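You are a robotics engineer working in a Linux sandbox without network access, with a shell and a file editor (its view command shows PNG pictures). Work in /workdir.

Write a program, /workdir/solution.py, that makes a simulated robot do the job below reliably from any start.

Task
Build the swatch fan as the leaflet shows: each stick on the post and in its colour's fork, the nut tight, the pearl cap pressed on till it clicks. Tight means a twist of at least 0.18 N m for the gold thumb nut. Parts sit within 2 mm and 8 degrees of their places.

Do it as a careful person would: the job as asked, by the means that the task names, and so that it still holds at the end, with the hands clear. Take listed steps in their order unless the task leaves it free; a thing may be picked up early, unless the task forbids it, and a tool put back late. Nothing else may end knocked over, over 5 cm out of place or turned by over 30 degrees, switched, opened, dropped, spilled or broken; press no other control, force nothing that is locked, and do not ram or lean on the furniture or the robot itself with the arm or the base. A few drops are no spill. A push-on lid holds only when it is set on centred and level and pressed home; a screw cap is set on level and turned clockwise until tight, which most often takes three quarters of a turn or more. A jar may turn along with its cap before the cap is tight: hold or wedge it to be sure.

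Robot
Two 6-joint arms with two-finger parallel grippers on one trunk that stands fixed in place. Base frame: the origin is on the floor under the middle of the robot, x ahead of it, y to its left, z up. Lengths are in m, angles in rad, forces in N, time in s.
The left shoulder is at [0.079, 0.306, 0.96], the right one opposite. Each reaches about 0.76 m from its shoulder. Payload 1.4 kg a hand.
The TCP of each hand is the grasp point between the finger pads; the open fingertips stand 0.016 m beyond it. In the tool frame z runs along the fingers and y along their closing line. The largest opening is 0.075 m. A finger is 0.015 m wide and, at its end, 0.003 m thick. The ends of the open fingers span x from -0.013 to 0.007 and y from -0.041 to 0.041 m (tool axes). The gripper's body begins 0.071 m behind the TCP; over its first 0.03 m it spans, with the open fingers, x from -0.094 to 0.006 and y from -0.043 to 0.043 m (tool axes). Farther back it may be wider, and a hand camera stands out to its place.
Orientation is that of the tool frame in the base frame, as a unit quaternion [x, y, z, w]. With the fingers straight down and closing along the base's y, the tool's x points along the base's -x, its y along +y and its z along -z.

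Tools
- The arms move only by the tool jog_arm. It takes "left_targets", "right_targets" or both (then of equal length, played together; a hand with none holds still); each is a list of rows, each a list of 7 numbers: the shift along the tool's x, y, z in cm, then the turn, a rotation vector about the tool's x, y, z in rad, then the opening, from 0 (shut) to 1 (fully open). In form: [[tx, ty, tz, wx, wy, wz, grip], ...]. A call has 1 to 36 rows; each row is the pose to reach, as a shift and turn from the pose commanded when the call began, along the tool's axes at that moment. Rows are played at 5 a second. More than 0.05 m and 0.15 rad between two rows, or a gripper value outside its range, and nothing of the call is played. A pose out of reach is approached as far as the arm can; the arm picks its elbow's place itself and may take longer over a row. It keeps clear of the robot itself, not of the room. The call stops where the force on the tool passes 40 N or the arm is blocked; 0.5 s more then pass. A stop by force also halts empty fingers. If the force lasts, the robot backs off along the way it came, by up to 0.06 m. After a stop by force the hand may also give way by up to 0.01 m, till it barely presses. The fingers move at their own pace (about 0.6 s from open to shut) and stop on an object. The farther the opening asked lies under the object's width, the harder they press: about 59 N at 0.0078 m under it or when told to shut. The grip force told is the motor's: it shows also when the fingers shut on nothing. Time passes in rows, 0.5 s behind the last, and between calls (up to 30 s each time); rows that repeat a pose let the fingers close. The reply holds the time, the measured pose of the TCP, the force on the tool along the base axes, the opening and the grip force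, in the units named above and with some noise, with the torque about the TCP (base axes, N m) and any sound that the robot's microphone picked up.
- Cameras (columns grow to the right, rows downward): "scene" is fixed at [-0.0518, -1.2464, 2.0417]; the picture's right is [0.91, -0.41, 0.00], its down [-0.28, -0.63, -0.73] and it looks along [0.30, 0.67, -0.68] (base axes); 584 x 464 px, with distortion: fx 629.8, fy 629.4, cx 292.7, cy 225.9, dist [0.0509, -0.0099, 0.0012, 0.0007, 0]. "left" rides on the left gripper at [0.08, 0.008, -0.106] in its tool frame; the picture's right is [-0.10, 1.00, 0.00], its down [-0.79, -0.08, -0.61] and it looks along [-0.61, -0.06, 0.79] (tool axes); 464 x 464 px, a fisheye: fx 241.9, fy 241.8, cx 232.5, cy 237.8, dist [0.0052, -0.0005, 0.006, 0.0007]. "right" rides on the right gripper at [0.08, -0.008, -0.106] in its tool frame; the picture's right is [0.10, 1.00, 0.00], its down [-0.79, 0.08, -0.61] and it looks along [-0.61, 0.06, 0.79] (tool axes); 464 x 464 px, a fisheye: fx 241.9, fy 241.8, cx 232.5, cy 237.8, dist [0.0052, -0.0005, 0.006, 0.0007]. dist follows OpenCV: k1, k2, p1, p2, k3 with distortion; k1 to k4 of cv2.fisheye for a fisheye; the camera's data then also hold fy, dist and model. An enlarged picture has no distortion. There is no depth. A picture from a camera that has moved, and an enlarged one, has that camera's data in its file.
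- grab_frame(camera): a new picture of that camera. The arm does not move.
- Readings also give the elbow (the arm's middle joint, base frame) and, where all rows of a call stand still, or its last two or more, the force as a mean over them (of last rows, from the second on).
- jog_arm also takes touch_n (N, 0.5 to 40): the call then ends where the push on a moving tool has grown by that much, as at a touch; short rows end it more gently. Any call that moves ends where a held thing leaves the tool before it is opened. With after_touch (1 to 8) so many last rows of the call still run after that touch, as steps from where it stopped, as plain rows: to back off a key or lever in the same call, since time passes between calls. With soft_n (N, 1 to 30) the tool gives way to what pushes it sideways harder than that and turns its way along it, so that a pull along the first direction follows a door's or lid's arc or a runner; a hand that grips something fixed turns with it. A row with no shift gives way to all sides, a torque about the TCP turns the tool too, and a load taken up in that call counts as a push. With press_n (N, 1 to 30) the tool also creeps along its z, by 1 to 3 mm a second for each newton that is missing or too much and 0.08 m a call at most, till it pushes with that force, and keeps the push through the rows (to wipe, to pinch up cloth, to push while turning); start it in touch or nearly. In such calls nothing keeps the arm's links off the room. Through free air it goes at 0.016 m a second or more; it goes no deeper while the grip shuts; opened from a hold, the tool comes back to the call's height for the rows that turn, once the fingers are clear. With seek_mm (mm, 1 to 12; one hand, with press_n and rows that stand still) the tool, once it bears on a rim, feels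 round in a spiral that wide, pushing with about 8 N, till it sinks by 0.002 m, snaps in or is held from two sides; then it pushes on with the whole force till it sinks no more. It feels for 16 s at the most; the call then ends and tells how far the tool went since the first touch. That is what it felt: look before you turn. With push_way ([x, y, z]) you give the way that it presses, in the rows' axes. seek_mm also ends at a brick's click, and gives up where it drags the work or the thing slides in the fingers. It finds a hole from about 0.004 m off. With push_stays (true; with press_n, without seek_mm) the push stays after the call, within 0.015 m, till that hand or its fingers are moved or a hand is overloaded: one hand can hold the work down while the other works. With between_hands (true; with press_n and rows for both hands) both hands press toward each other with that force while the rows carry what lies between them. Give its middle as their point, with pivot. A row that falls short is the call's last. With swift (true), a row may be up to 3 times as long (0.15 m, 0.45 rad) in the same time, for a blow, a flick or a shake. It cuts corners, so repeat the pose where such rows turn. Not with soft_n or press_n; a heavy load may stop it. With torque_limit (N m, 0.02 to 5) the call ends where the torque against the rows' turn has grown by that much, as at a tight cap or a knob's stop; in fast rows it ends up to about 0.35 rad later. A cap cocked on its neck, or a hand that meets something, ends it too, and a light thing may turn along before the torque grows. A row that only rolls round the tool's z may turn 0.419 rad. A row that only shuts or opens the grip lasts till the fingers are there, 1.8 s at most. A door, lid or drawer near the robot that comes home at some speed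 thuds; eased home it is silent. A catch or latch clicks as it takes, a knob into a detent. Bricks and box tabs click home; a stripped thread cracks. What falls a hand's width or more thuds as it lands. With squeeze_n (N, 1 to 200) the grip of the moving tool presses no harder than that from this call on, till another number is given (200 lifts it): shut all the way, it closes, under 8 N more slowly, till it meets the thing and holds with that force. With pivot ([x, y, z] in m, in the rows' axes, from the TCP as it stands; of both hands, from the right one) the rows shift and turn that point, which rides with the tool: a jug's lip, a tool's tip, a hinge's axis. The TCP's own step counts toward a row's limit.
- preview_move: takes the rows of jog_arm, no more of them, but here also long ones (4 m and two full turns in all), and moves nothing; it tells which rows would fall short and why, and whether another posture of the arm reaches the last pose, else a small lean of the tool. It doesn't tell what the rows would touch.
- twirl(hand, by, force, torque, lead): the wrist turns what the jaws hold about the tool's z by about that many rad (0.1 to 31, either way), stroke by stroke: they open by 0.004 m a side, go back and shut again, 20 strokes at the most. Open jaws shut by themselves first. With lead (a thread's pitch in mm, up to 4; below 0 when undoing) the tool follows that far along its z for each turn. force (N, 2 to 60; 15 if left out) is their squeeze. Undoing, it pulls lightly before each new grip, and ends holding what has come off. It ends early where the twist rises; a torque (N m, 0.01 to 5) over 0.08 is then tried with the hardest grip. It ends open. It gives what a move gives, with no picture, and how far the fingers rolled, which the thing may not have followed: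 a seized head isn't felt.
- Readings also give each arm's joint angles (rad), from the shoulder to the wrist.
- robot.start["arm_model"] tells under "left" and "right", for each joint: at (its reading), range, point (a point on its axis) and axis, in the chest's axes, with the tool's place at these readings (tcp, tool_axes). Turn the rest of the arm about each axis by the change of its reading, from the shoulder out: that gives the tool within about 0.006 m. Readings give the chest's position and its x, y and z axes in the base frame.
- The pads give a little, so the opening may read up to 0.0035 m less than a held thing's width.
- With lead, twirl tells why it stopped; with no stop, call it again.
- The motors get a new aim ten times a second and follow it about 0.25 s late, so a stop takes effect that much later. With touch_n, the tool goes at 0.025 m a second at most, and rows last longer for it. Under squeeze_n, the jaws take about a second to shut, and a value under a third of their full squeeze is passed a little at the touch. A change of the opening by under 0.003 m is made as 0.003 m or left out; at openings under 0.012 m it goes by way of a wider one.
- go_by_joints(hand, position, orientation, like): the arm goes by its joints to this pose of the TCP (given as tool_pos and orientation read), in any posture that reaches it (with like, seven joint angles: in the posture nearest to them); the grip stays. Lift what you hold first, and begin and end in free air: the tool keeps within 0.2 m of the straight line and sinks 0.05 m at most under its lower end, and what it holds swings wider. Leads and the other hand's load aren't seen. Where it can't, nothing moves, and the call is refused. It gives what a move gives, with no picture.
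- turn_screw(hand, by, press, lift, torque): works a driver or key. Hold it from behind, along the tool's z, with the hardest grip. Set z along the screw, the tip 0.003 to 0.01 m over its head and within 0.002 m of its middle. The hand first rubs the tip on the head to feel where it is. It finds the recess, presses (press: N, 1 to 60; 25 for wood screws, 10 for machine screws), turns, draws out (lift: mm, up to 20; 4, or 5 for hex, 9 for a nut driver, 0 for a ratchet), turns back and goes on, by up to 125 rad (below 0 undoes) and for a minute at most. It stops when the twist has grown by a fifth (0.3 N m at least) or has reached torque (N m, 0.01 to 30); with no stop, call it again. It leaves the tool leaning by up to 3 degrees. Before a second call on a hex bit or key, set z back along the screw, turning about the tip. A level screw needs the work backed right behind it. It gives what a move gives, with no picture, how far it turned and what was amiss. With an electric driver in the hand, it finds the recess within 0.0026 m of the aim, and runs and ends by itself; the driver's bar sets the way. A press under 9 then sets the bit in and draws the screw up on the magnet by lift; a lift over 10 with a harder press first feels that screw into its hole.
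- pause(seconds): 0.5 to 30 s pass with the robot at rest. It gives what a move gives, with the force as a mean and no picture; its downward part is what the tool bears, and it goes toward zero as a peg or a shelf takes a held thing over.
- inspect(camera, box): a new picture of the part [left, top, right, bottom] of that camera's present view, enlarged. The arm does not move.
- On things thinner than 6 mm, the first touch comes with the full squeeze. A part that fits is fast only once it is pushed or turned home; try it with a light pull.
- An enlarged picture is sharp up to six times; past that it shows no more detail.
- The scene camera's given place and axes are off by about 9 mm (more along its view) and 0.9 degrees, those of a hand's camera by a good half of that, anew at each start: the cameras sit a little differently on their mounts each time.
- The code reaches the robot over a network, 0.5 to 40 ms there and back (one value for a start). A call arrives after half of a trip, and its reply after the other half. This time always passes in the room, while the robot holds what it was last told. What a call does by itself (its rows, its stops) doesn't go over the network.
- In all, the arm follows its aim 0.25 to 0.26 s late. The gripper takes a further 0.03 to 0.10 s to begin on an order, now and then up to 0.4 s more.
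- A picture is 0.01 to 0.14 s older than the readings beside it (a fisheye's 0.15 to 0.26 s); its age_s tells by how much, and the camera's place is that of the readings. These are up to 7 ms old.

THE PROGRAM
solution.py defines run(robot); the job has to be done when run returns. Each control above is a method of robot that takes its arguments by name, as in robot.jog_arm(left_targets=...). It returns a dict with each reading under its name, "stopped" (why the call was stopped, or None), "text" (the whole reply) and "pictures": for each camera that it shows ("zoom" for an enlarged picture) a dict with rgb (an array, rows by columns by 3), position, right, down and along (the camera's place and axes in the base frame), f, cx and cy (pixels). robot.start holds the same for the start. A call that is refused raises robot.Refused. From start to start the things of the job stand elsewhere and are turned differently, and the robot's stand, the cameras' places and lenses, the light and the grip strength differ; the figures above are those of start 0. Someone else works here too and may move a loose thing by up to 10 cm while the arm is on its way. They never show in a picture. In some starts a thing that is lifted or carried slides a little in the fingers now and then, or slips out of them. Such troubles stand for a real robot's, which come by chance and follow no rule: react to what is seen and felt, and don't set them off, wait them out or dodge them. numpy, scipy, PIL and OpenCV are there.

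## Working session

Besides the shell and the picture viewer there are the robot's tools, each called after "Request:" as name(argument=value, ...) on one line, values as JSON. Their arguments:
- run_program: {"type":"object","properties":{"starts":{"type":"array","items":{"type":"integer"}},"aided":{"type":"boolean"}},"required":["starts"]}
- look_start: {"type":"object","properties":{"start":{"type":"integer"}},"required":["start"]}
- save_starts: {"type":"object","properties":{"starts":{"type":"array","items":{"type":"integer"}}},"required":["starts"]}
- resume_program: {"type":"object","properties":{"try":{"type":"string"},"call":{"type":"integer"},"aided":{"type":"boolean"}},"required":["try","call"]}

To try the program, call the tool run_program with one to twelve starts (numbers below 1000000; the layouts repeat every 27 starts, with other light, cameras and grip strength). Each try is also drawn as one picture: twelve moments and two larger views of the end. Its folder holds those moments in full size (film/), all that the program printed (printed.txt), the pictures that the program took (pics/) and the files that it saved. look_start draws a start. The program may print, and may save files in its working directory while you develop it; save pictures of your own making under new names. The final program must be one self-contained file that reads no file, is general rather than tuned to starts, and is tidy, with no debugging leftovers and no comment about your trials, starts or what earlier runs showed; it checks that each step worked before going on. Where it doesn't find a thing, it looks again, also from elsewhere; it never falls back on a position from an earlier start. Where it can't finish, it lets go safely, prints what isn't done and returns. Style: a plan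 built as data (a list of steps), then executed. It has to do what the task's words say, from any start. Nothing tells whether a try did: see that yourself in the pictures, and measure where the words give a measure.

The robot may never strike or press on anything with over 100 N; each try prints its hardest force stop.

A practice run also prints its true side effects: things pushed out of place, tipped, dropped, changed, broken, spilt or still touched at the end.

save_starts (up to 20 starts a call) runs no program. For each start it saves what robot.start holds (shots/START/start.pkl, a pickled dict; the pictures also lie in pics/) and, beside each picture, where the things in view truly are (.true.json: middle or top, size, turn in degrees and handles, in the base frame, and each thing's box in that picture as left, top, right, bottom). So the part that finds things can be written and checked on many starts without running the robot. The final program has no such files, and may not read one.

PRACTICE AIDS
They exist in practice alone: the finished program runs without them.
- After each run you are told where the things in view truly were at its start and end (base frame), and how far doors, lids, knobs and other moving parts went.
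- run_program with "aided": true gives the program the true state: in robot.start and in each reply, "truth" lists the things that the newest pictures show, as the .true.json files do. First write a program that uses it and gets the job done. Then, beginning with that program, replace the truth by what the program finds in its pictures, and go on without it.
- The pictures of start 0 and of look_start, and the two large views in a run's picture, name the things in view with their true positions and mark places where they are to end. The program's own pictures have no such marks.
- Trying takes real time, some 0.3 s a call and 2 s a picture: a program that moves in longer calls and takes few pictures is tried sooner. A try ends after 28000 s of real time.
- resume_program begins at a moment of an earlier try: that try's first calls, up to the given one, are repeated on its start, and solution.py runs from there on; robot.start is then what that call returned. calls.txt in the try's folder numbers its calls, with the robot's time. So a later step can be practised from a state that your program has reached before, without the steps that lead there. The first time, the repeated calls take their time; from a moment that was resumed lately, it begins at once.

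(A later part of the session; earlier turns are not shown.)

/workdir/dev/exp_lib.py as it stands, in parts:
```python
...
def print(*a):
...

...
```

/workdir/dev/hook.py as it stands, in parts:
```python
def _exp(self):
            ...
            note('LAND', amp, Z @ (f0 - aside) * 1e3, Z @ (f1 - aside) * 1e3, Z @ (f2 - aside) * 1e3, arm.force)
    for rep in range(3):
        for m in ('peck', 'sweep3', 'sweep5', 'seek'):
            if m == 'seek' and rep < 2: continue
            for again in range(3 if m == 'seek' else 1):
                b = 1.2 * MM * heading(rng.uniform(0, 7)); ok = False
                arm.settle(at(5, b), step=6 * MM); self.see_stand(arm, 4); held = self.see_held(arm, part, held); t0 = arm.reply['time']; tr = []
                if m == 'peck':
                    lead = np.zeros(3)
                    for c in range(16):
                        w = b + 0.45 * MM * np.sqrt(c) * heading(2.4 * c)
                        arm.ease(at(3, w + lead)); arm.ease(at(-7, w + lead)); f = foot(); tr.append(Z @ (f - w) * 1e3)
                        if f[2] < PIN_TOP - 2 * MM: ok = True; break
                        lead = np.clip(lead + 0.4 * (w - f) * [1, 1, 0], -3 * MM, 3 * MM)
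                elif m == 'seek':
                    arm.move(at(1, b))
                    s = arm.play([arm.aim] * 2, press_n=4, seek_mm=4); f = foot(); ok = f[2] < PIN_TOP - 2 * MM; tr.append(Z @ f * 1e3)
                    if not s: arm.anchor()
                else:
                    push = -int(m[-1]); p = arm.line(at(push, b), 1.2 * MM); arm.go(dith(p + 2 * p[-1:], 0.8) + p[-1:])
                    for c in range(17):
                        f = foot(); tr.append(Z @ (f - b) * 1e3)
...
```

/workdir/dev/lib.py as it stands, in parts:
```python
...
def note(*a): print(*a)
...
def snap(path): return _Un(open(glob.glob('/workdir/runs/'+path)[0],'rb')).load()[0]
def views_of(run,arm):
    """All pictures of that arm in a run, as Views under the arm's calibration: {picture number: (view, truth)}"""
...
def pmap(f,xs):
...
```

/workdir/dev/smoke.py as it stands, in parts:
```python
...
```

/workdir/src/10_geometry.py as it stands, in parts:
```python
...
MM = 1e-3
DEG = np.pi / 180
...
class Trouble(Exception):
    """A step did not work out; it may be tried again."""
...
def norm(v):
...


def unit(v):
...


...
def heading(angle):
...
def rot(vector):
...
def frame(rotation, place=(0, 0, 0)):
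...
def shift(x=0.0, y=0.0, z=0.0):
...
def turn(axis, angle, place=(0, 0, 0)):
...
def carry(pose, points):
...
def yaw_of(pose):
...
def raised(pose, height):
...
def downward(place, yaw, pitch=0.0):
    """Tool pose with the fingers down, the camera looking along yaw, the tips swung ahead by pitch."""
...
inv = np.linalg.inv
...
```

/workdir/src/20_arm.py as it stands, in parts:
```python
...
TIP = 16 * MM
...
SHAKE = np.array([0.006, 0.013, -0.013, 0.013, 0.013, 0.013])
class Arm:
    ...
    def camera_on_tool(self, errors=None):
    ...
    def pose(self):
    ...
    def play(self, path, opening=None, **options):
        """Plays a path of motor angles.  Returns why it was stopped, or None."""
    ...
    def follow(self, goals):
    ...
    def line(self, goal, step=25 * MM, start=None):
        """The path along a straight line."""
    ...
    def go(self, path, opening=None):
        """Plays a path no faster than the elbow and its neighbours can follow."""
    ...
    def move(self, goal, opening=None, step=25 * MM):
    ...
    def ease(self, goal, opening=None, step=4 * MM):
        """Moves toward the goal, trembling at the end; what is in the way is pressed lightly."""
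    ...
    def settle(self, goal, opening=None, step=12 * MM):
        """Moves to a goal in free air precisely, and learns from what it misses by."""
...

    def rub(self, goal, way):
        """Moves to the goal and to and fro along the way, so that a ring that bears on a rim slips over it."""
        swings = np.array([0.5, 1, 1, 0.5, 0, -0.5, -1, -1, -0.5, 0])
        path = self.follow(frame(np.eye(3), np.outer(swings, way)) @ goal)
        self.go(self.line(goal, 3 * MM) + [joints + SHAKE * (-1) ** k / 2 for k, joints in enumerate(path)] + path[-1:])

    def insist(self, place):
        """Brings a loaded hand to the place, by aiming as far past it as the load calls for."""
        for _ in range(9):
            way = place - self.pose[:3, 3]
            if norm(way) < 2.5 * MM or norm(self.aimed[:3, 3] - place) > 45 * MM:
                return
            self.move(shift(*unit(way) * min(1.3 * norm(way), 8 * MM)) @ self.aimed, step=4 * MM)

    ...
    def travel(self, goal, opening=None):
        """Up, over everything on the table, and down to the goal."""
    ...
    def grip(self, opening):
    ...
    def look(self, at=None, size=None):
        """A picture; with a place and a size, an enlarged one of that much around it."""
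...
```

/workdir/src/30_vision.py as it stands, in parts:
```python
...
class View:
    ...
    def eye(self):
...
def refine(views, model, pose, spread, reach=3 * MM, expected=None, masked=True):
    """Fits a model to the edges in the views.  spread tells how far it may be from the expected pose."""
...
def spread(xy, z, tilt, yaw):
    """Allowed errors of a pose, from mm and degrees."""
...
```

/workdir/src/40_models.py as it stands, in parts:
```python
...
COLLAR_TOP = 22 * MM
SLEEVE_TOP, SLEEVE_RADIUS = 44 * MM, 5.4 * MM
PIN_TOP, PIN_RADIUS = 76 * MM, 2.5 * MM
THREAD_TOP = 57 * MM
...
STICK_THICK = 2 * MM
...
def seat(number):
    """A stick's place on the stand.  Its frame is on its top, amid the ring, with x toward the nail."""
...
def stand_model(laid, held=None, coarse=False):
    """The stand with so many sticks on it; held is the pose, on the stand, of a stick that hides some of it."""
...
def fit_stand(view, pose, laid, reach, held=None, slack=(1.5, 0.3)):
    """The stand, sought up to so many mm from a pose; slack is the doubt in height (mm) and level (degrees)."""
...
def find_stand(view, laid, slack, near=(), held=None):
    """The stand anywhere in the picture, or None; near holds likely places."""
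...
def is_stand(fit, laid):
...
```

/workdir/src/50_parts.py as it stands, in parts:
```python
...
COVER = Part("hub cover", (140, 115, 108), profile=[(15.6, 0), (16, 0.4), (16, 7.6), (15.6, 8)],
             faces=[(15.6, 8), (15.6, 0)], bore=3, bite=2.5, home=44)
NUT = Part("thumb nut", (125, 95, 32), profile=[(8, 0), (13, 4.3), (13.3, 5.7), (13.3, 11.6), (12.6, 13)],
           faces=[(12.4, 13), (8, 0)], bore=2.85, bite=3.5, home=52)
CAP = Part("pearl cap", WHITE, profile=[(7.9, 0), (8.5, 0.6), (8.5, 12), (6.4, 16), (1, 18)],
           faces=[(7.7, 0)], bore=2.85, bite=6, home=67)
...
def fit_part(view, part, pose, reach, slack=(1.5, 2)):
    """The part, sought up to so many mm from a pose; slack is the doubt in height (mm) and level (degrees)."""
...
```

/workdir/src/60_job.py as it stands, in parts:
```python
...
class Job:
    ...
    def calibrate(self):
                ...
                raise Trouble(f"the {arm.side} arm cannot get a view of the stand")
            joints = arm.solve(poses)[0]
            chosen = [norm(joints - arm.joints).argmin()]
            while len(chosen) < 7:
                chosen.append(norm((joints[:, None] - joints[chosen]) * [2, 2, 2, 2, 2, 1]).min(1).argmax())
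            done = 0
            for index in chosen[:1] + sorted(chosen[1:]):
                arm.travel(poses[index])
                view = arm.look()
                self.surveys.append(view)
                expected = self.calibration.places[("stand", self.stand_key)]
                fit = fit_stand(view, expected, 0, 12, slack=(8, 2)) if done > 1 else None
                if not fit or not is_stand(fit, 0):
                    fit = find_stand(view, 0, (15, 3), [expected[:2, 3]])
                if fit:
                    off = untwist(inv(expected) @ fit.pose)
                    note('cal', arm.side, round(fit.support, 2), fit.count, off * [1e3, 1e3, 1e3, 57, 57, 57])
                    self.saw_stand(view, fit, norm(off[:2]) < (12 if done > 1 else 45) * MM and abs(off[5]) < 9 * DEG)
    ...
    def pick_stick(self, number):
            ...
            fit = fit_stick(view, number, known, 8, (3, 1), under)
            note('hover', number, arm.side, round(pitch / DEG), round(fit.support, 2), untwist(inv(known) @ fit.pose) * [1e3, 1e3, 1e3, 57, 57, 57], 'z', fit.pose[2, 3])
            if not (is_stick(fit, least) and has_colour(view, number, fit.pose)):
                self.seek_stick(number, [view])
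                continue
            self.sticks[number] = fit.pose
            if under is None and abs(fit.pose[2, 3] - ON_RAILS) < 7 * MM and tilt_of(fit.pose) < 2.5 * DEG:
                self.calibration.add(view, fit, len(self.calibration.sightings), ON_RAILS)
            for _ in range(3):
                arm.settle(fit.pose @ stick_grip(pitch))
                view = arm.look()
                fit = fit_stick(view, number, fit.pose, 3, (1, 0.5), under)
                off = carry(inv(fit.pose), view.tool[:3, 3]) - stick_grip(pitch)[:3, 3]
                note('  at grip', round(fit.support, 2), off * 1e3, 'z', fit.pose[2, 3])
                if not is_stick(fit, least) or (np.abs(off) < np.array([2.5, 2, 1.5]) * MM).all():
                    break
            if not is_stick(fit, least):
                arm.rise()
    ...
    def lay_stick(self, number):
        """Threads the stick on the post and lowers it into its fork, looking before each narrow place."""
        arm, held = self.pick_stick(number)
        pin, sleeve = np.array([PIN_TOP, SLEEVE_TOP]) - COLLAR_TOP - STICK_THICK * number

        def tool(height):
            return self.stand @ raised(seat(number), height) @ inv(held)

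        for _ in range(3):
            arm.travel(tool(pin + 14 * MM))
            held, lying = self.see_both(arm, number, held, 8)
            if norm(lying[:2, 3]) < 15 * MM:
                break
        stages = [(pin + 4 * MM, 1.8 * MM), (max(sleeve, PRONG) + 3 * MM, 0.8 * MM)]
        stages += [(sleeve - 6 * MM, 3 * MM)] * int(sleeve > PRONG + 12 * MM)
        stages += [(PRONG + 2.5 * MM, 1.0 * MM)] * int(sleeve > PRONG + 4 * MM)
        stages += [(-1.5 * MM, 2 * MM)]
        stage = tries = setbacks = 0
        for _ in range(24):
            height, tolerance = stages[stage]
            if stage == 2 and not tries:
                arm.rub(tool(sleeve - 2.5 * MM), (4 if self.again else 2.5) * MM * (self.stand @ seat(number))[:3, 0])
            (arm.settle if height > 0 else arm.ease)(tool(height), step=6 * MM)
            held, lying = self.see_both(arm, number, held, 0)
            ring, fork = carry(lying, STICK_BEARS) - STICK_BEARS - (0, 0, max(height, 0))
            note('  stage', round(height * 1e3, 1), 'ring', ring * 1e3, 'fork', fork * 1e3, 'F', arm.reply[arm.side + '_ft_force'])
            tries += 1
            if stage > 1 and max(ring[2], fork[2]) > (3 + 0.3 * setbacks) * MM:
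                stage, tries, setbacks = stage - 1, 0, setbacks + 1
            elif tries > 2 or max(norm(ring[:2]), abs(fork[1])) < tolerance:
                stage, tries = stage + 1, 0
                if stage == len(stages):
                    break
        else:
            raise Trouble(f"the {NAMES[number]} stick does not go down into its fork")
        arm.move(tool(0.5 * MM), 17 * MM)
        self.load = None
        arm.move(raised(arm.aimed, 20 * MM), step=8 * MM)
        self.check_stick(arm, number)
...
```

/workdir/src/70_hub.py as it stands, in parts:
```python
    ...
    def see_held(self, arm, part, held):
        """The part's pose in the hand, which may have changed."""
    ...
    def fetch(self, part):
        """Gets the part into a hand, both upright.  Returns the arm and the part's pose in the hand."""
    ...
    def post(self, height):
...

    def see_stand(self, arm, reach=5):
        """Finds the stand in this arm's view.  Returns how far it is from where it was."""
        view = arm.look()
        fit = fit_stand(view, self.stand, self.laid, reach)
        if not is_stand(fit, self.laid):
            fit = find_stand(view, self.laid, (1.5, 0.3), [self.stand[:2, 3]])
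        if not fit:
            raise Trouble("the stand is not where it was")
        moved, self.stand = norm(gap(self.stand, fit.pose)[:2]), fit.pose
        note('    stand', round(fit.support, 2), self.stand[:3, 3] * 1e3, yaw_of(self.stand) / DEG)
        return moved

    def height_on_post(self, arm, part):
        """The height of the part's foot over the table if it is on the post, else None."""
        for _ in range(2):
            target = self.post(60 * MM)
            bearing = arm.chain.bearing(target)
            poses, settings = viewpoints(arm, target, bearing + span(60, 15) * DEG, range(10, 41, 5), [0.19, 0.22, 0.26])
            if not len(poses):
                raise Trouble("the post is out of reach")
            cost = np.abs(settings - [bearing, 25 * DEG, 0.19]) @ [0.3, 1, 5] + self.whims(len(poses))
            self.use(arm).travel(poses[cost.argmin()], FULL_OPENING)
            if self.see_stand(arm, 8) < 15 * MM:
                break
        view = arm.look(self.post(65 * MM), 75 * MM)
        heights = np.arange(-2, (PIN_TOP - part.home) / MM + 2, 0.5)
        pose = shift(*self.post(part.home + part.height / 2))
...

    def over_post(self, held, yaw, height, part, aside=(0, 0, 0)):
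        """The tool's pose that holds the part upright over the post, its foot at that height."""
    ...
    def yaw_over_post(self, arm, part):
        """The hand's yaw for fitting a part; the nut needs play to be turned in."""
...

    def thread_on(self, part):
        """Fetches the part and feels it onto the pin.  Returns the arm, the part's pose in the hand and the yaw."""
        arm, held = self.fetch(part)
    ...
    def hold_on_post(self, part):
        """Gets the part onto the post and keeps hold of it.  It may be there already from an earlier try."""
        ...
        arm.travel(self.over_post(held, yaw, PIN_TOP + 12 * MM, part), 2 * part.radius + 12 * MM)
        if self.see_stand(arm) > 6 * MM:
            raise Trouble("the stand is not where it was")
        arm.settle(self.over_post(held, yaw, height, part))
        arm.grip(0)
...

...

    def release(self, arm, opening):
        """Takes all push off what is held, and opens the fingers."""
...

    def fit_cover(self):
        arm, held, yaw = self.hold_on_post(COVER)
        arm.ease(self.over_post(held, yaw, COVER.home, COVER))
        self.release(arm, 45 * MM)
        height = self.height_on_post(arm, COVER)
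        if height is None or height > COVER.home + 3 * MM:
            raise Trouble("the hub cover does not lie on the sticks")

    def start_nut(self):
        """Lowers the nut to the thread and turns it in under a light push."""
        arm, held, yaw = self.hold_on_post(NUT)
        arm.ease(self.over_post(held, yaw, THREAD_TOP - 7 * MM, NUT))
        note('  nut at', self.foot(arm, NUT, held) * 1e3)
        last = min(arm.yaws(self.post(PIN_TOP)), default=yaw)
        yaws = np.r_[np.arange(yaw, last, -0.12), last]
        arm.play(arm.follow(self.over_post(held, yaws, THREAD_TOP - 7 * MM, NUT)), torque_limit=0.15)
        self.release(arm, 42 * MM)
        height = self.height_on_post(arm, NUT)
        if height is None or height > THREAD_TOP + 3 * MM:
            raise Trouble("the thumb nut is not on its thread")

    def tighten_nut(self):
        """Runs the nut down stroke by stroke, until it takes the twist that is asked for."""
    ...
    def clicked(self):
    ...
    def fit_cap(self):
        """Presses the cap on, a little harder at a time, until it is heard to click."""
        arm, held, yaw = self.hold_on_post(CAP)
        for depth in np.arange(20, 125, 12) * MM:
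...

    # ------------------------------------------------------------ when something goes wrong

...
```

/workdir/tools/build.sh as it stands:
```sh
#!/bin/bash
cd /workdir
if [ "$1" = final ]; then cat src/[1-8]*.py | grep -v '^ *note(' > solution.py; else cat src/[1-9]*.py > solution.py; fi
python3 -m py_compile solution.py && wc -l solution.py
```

```bash
cd /workdir/dev; ls ../runs/028_start47/*.pkl; cat > u7.py <<'E'
from lib import *
def one(d):
    name=d.split('/')[-1]; job=snap(name+'/'+os.path.basename(sorted(glob.glob(d+'/snap_*'))[-1])); out=[]
    L=pickle.load(open(d+'/log.pkl','rb')); side=[e[1]['camera'] for e in L if e[0]=='inspect'][-1]; arm=job.arms[side=='right']
    V=views_of(name,arm); ks=sorted(V); st=job.stand
    for k in ks:
        z,tz=V[k]
        if z.lens.fisheye or k-1 not in V or not V[k-1][0].lens.fisheye or abs(z.width-0.0246)>0.002: continue
        v,tr=V[k-1]
        if norm(v.tool[:3,3]-z.tool[:3,3])>1.5*MM or norm(v.tool[:2,3]-st[:2,3])>0.02 or 'gold thumb nut' not in tr: continue
        f=fit_stand(v,st,0,6); free=refine([v],stand_model(0),f.pose,spread(10,3,3,6),1.5*MM)
        n=fit_part(z,NUT,z.tool@turn('y',np.pi,(0.001,0,0.0135)),4,(1.5,2))
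        true=np.array(tr['gold thumb nut']['centre'])-np.r_[tr['swatch fan stand']['centre'][:2],0.74]
        out.append((v,z,f,free,n,true,tr['gold thumb nut']['tilt']))
    return name,out
if __name__=='__main__':
    res=dict(pmap(one,sorted(glob.glob('/workdir/runs/028_*'))))
    for name,out in res.items():
        r=[]
        for v,z,f,free,n,true,tt in out:
            Z=rot([0,0,-yaw_of(v.tool)-np.pi]); seen=n.pose[:3,3]
            r.append(np.r_[Z@(seen-f.pose[:3,3]-true)*1e3,Z@(rot([0,0,yaw_of(free.pose)])@carry(inv(free.pose),seen)-true)*1e3,(Z@f.pose[:3,2])[:2]*57.3,(Z@free.pose[:3,2])[:2]*57.3,tt,f.support,free.support])
        m=np.mean(r,0); print(name[9:],len(r),'level',m[:3].round(1),'free',m[3:6].round(1),'tilts',m[6:8].round(1),m[8:10].round(1),'true tilt',m[10:].round(2))
    pickle.dump(res,open('u7.pkl','wb'))
E
export OMP_NUM_THREADS=1 OPENBLAS_NUM_THREADS=1; time python u7.py; cd ..; for d in runs/028_*; do echo ${d: -2} $(grep SEARCH $d/out.txt | grep -v seek | grep True | sed 's/.*end \[\([^]]*\)\].*/\1/' | awk '{x+=$1;y+=$2;n++} END{printf "%d hole %.1f %.1f", n,x/n,y/n}'); done
```

```text
../runs/028_start47/log.pkl
../runs/028_start47/snap_0008.pkl
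../runs/028_start47/snap_0038.pkl
../runs/028_start47/snap_0083.pkl
../runs/028_start47/snap_0092.pkl
../runs/028_start47/snap_0353.pkl
38 12 level [ 1.1  0.3 -0.5] free [ 1.2  0.4 -0.6] tilts [-0. -0.] [-0.  -0.1] true tilt [0.33 0.9  0.9 ]
41 12 level [ 0.8  0.5 -1.4] free [ 1.3  0.9 -1.5] tilts [-0.2 -0.1] [-0.3 -0.3] true tilt [0.5  0.92 0.92]
47 12 level [-0.6 -0.7  0.1] free [ 0.1 -0.2  0.1] tilts [-0.3 -0.2] [-0.5 -0.4] true tilt [1.5  0.85 0.85]
54 12 level [-0.3  0.  -0.1] free [ 0.5  0.3 -0.1] tilts [-0.3 -0.1] [-0.5 -0.2] true tilt [1.   0.88 0.88]
58 12 level [ 1.  -0.  -1.5] free [ 1.3  0.7 -1.6] tilts [-0.1 -0.2] [-0.2 -0.4] true tilt [0.   0.9  0.89]
60 12 level [-0.2  0.7 -0.9] free [ 1.   0.9 -0.8] tilts [-0.4 -0.1] [-0.9 -0.2] true tilt [1.  0.9 0.9]
63 12 level [ 0.4  0.3 -0.2] free [ 0.6  0.4 -0.3] tilts [-0.1 -0. ] [-0.1 -0.1] true tilt [1.   0.91 0.91]
72 12 level [ 1.  -0.3 -1.1] free [ 1.4  0.2 -1.1] tilts [-0.1 -0.2] [-0.3 -0.3] true tilt [0.08 0.88 0.88]
76 12 level [ 1.2 -0.1 -0.3] free [-0.2  0.2 -1. ] tilts [ 0.3 -0.1] [ 1.1 -0.2] true tilt [2.17 0.76 0.82]
77 12 level [ 0.3 -0.2 -0.9] free [ 0.9  0.5 -1. ] tilts [-0.2 -0.2] [-0.4 -0.5] true tilt [1.25 0.88 0.89]
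78 12 level [-0.1  0.7 -0.1] free [0.1 0.2 0. ] tilts [-0.1  0.2] [-0.2  0.4] true tilt [0.83 0.89 0.89]
83 12 level [-1.   0.3  0.4] free [-0.6 -0.1  0.4] tilts [-0.2  0.2] [-0.3  0.3] true tilt [1.   0.89 0.89]
38 8 hole -1.6 -1.3
41 8 hole 1.4 0.8
47 6 hole -0.4 -2.2
54 9 hole -0.1 1.1
58 9 hole 0.7 -0.6
60 9 hole 0.9 -1.2
63 9 hole -1.0 1.0
72 8 hole 0.5 0.5
76 9 hole -0.5 2.4
77 8 hole -0.2 -1.7
78 9 hole -0.6 -0.4
83 2 hole -2.5 1.4
real	0m27.776s
user	0m41.814s
sys	0m7.341s
```

```bash
cd /workdir; mv dev/hook.py dev/hook_search.py; python - <<'E'
from tools.ed import sub
sub('20_arm.py',[(('    def rub(self, goal, way):','    def insist('),'''    def grope(self, path, strength=1.0):
        """Plays a path with a steady tremble, so that what the hand holds slides and finds its way."""
        self.go([joints + strength * SHAKE * (-1) ** k for k, joints in enumerate(path)] + path[-1:])

    def rub(self, goal, way):
        """Moves to the goal and to and fro along the way, so that a ring that bears on a rim slips over it."""
        swings = np.array([0.5, 1, 1, 0.5, 0, -0.5, -1, -1, -0.5, 0])
        self.grope(self.line(goal, 3 * MM) + self.follow(frame(np.eye(3), np.outer(swings, way)) @ goal), 0.5)

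''')])
sub('60_job.py',[(('''        def tool(height):
            return self.stand @ raised(seat(number), height) @ inv(held)''','''        for _ in range(3):
            arm.travel(tool(pin + 14 * MM))'''),'''        lead = np.zeros(3)

        def tool(height):
            return self.stand @ raised(seat(number), height) @ shift(*lead) @ inv(held)

'''),
('''        pin, sleeve = np.array([PIN_TOP, SLEEVE_TOP]) - COLLAR_TOP - STICK_THICK * number

''','''        pin, sleeve = np.array([PIN_TOP, SLEEVE_TOP]) - COLLAR_TOP - STICK_THICK * number
'''),
('''        stage = tries = setbacks = 0
''','''        stage = caught = tries = setbacks = 0
'''),
('''                stage, tries, setbacks = stage - 1, 0, setbacks + 1
            elif tries > 2 or max(norm(ring[:2]), abs(fork[1])) < tolerance:
''','''                lead = np.clip(lead - np.array([ring[0], (ring[1] + fork[1]) / 2, 0]) / 2, -2 * MM, 2 * MM)
                stage, caught, tries, setbacks = stage - 1, stage, 0, setbacks + 1
                continue
            lead = lead * (stage < caught)
            if tries > 2 or max(norm((ring - lead)[:2]), abs(fork[1] - lead[1])) < tolerance:
''')])
sub('70_hub.py',[
(('''        view = arm.look()
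        fit = fit_stand(view, self.stand, self.laid, reach)''','''        moved, self.stand'''),'''        for _ in range(2):
            view = arm.look()
            fit = fit_stand(view, self.stand, self.laid, reach)
            if not is_stand(fit, self.laid):
                fit = find_stand(view, self.laid, (1.5, 0.3), [self.stand[:2, 3]])
            if fit:
                break
        else:
            raise Trouble("the stand is not where it was")
'''),
(('    def thread_on(self, part):','    def release('),'''    def check_stand(self, arm, reach=0):
        """Makes sure that the stand is still under the hand."""
        if self.see_stand(arm, reach) > 6 * MM:
            raise Trouble("the stand is not where it was")

    def thread_on(self, part):
        """Fetches the part and feels it onto the pin.  Returns the arm, the part's pose in the hand and the yaw."""
        arm, held = self.fetch(part)
        for each in self.arms:
            each.heard = ""
        for _ in range(3):
            yaw = self.yaw_over_post(arm, part)
            arm.travel(self.over_post(held, yaw, PIN_TOP + 16 * MM, part))
            held = self.see_held(arm, part, held)
            if self.see_stand(arm, 8) < 15 * MM:
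                break
        for count in range(6):
            aside = 5 * MM * heading(yaw + np.pi / 2) * (count % 3 == 0)
            arm.settle(self.over_post(held, yaw, PIN_TOP + 6 * MM, part, aside), step=6 * MM)
            self.check_stand(arm)
            held = self.see_held(arm, part, held)
            if held[2, 2] > -np.cos(12 * DEG):
                raise Trouble(f"the {part.name} has turned in the fingers")
            path = arm.line(self.over_post(held, yaw, PIN_TOP - 5 * MM, part, aside), 1.2 * MM)
            arm.grope(path + 2 * path[-1:], 0.7)
            self.check_stand(arm)
            note('  landed', self.foot(arm, part, held) * 1e3, arm.force)
            if aside.any():
                held = self.touched(arm, part, held)
            elif self.feel(arm, part, held, yaw):
                self.check_stand(arm)
                self.load = None
                return arm, held, yaw
        raise Trouble(f"the {part.name} does not go onto the pin")

    def touched(self, arm, part, held):
        """The pose in the hand of a part that rests on the pin's top: that tells how far from the camera it is."""
        over = np.clip(self.foot(arm, part, held)[2] - PIN_TOP, -3 * MM, 3 * MM)
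        sight = unit(held[:3, 3] - arm.camera_on_tool()[:3, 3])
        return shift(*sight / sight[2] * over) @ held

    def feel(self, arm, part, held, yaw):
        """Slides the part lightly over the pin's top in a spiral.  Tells if it sank onto the pin."""
        lead = np.zeros(3)
        for count in range(17):
            foot = self.foot(arm, part, held)
            note('  feel', count, rot([0, 0, -yaw]) @ foot * 1e3, rot([0, 0, -yaw]) @ lead * 1e3, arm.force)
            if foot[2] < PIN_TOP - 1.5 * MM:
                arm.ease(self.over_post(held, yaw, PIN_TOP - 8 * MM, part, foot * [1, 1, 0]))
                if self.foot(arm, part, held)[2] < PIN_TOP - 3 * MM:
                    return True
            lead = np.clip(lead - 0.3 * foot * [1, 1, 0], -3 * MM, 3 * MM)
            along = count + np.arange(1, 11) / 10
            spiral = lead + (1.5 + 0.27 * along[:, None]) * MM * heading(2.5 * along)
            arm.grope(arm.follow(self.over_post(held, np.full(10, yaw), PIN_TOP - 4 * MM, part, spiral)))
        return False

    def grip_on_post(self, part, height):
        """Takes hold of a part that is on the post.  Returns the arm, the part's pose in the hand and the yaw."""
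        arm = self.arms[1]
        yaw, held = self.yaw_over_post(arm, part), turn("y", np.pi, (0, 0, TIP - part.bite + MM))
        arm.travel(self.over_post(held, yaw, PIN_TOP + 12 * MM, part), 2 * part.radius + 12 * MM)
        self.check_stand(arm, 5)
        arm.settle(self.over_post(held, yaw, height, part))
        arm.grip(0)
        return arm, held, yaw

    def mount(self, part, lower, highest):
        """Gets the part onto the post, where an earlier try may have left it, and has it lowered to its height."""
        height = self.height_on_post(self.arms[1], part) if self.again else None
        if height is None or height > highest or (part is CAP and not self.clicked()):
            arm, held, yaw = self.thread_on(part) if height is None else self.grip_on_post(part, height)
            lower(arm, held, yaw)
            self.release(arm, 2 * part.radius + 14 * MM)
            height = self.height_on_post(arm, part)
        if height is None or height > highest:
            raise Trouble(f"the {part.name} is not down on the post")

'''),
(('    def fit_cover(self):','    def tighten_nut('),'''    def fit_cover(self):
        """Lowers the cover onto the sticks."""
        def lower(arm, held, yaw):
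            arm.ease(self.over_post(held, yaw, COVER.home, COVER))

        self.mount(COVER, lower, COVER.home + 3 * MM)

    def start_nut(self):
        """Lowers the nut to the thread and turns it in under a light push."""
        def lower(arm, held, yaw):
            arm.ease(self.over_post(held, yaw, THREAD_TOP - 7 * MM, NUT))
            note('  nut at', self.foot(arm, NUT, held) * 1e3)
            last = min(arm.yaws(self.post(PIN_TOP)), default=yaw)
            yaws = np.r_[np.arange(yaw, last, -0.12), last]
            arm.play(arm.follow(self.over_post(held, yaws, THREAD_TOP - 7 * MM, NUT)), torque_limit=0.15)

        self.mount(NUT, lower, THREAD_TOP + 3 * MM)

'''),
('''        if self.see_stand(arm) > 6 * MM:
            raise Trouble("the stand is not where it was")
        arm.settle(downward(self.post(height), yaws[-1]))''','''        self.check_stand(arm, 5)
        arm.settle(downward(self.post(height), yaws[-1]))'''),
(('''        arm, held, yaw = self.hold_on_post(CAP)''','    # ------------------------------------------------------------ when something'),'''        def press(arm, held, yaw):
            for depth in np.arange(20, 125, 12) * MM:
                home = self.clicked()
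                arm.move(self.over_post(held, yaw, PIN_TOP - depth, CAP), step=5 * MM)
                note('  press', depth * 1e3, self.foot(arm, CAP, held) * 1e3, arm.force, arm.heard)
                if home or arm.force[2] > 32:
                    break

        self.mount(CAP, press, CAP.home + 1.5 * MM)
        if not self.clicked():
            raise Trouble("the pearl cap has not clicked home")

'''),
('def see_stand(self, arm, reach=5):','def see_stand(self, arm, reach):'),
])
E
tools/build.sh; sed -n '/def lay_stick/,/def check_stick/p' src/60_job.py; cat dev/smoke2.py; grep -h 'on post' runs/027_*/out.txt | awk '{print $4,$5,$8}' | sort | awk '{k=$1" "$2; a[k]=a[k]" "$3} END{for(k in a)print k,a[k]}'
```

```text
2247 solution.py
    def lay_stick(self, number):
        """Threads the stick on the post and lowers it into its fork, looking before each narrow place."""
        arm, held = self.pick_stick(number)
        pin, sleeve = np.array([PIN_TOP, SLEEVE_TOP]) - COLLAR_TOP - STICK_THICK * number
        lead = np.zeros(3)

        def tool(height):
            return self.stand @ raised(seat(number), height) @ shift(*lead) @ inv(held)

        for _ in range(3):
            arm.travel(tool(pin + 14 * MM))
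            held, lying = self.see_both(arm, number, held, 8)
            if norm(lying[:2, 3]) < 15 * MM:
                break
        stages = [(pin + 4 * MM, 1.8 * MM), (max(sleeve, PRONG) + 3 * MM, 0.8 * MM)]
        stages += [(sleeve - 6 * MM, 3 * MM)] * int(sleeve > PRONG + 12 * MM)
        stages += [(PRONG + 2.5 * MM, 1.0 * MM)] * int(sleeve > PRONG + 4 * MM)
        stages += [(-1.5 * MM, 2 * MM)]
        stage = caught = tries = setbacks = 0
        for _ in range(24):
            height, tolerance = stages[stage]
            if stage == 2 and not tries:
                arm.rub(tool(sleeve - 2.5 * MM), (4 if self.again else 2.5) * MM * (self.stand @ seat(number))[:3, 0])
            (arm.settle if height > 0 else arm.ease)(tool(height), step=6 * MM)
            held, lying = self.see_both(arm, number, held, 0)
            ring, fork = carry(lying, STICK_BEARS) - STICK_BEARS - (0, 0, max(height, 0))
            note('  stage', round(height * 1e3, 1), 'ring', ring * 1e3, 'fork', fork * 1e3, 'F', arm.reply[arm.side + '_ft_force'])
            tries += 1
            if stage > 1 and max(ring[2], fork[2]) > (3 + 0.3 * setbacks) * MM:
                lead = np.clip(lead - np.array([ring[0], (ring[1] + fork[1]) / 2, 0]) / 2, -2 * MM, 2 * MM)
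                stage, caught, tries, setbacks = stage - 1, stage, 0, setbacks + 1
                continue
            lead = lead * (stage < caught)
            if tries > 2 or max(norm((ring - lead)[:2]), abs(fork[1] - lead[1])) < tolerance:
                stage, tries = stage + 1, 0
                if stage == len(stages):
                    break
        else:
            raise Trouble(f"the {NAMES[number]} stick does not go down into its fork")
        arm.move(tool(0.5 * MM), 17 * MM)
        self.load = None
        arm.move(raised(arm.aimed, 20 * MM), step=8 * MM)
        self.check_stick(arm, number)

    def check_stick(self, arm, number):
from lib import *
import lib,traceback
src=open('smoke.py').read().split("R=Lenient")[0]; exec(src)
run=sys.argv[1]
for f in sorted(glob.glob(f'/workdir/runs/{run}/snap_*.pkl'))[3:]:
    job,done,start,base,_=lib._Un(open(f,'rb')).load(); R=Lenient(run); R.i=base; job.robot=R; job.dice=np.random.default_rng(0)
    for a in job.arms: a.robot=R
    steps=plan(job); k=[s[0] for s in steps].index(done)+1
    if k>=len(steps): break
    def nt(*a):
        if a[0] in('laid','  on post'): print('   ',R.i,*a)
    lib.note=nt
    for again in (False,True)[:1+(k>15)]:
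        job.again=again; R.i=base
        try: steps[k][1](*steps[k][2:]); print(steps[k][0],'ok')
        except (Done,Trouble) as e: print(steps[k][0],repr(e))
        except Exception: traceback.print_exc()
pearl cap  66.93 67.12 67.22 67.23 67.33 67.33 67.34 67.41 67.41 67.52
hub cover  43.01 43.01 43.98 44.03 44.42 44.47 44.52 44.97 45.03 45.04 45.04 45.1 45.13 45.19 45.26
thumb nut  51.65 51.88 51.9 51.93 51.94 52.04 52.07 52.24 52.27 52.35 56.26 56.26 56.28 56.3 56.35 56.43 56.45 56.47 56.49 56.51 56.51 56.52 56.52 56.52 56.56 56.6 56.66 56.69 56.78 56.88 60.98 61.26 61.32 61.78 68.46 72.85 76.73 79.86
```

```bash
cd /workdir; ls; wc -l src/*.py; cd dev; export OMP_NUM_THREADS=1 OPENBLAS_NUM_THREADS=1; timeout 550 python smoke2.py 027_start73 2>&1 | tail -40
```

```text
__pycache__
dev
m.png
m1.png
pics
runs
shots
solution.py
src
start0
tools
   168 src/10_geometry.py
   275 src/20_arm.py
   285 src/30_vision.py
   332 src/40_models.py
   157 src/50_parts.py
   463 src/60_job.py
   457 src/70_hub.py
    53 src/80_plan.py
    57 src/90_dev.py
  2247 total
    144 laid 1 0.85 70 0.97 True 0.6345725468614527 0.44103688173290256 [5.392 2.915] az 55 30 t 261.4
lay the orange stick ok
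    170 laid 2 0.84 71 0.95 True 0.7275544374095313 1.1569540863123864 [5.579 3.305] az 55 30 t 304.1
lay the yellow stick ok
    198 laid 3 0.79 60 0.91 True 0.6362948705740608 0.7821615661173891 [0.641 1.065] az 55 30 t 348.7
lay the green stick ok
    226 laid 4 0.61 45 0.87 True 0.8055541693568246 0.3421171300728709 [0.806 0.91 ] az 55 30 t 393.6
lay the teal stick ok
turn the stand ok
    291 laid 5 0.72 56 0.89 True 0.6722215576663609 0.3283919619468579 [0.694 0.563] az 55 30 t 503.9
lay the blue stick ok
    319 laid 6 0.76 57 0.85 True 0.5694660736049675 0.22369886403645595 [0.592 0.293] az 55 30 t 549.6
lay the purple stick ok
    345 laid 7 0.59 43 0.84 True 0.7679729500640022 0.24917709806004296 [0.848 0.368] az 55 30 t 591.0
lay the pink stick ok
    370 laid 8 0.85 68 0.84 True 0.3958257669929397 0.1824571450651553 [0.548 0.284] az 55 30 t 628.5
lay the white stick ok
    392 laid 9 0.81 64 0.86 True 0.8803996639488975 0.8347821237362433 [0.88  0.898] az 55 30 t 665.6
lay the black stick ok
look over the table ok
put on the hub cover Trouble('the hub cover slipped out of the fingers')
    404   on post hub cover 0.0 height 44.00000000000004 [ 0.  0. 44.] 0.0
put on the hub cover Done('end')
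put on the thumb nut Trouble('the thumb nut slipped out of the fingers')
    441   on post thumb nut 0.0 height 52.0 [ 0.  0. 52.] 0.0
put on the thumb nut Done('end')
    477   on post thumb nut 0.7114241546944892 height 56.87910005969716 [-0.03   0.79  57.526] 0.09551896353804355
    535   on post thumb nut 0.8132088998780879 height 52.04457840172622 [ 0.756  0.241 51.443] 0.4187156303608177
tighten the thumb nut ok
    539   on post thumb nut 0.0 height 52.0 [ 0.  0. 52.] 0.0
tighten the thumb nut Trouble('the thumb nut is not seen on the post')
press on the pearl cap Done('end')
    539   on post pearl cap 0.0 height 66.99999999999994 [ 0.  0. 67.] 0.0
press on the pearl cap Done('end')
```

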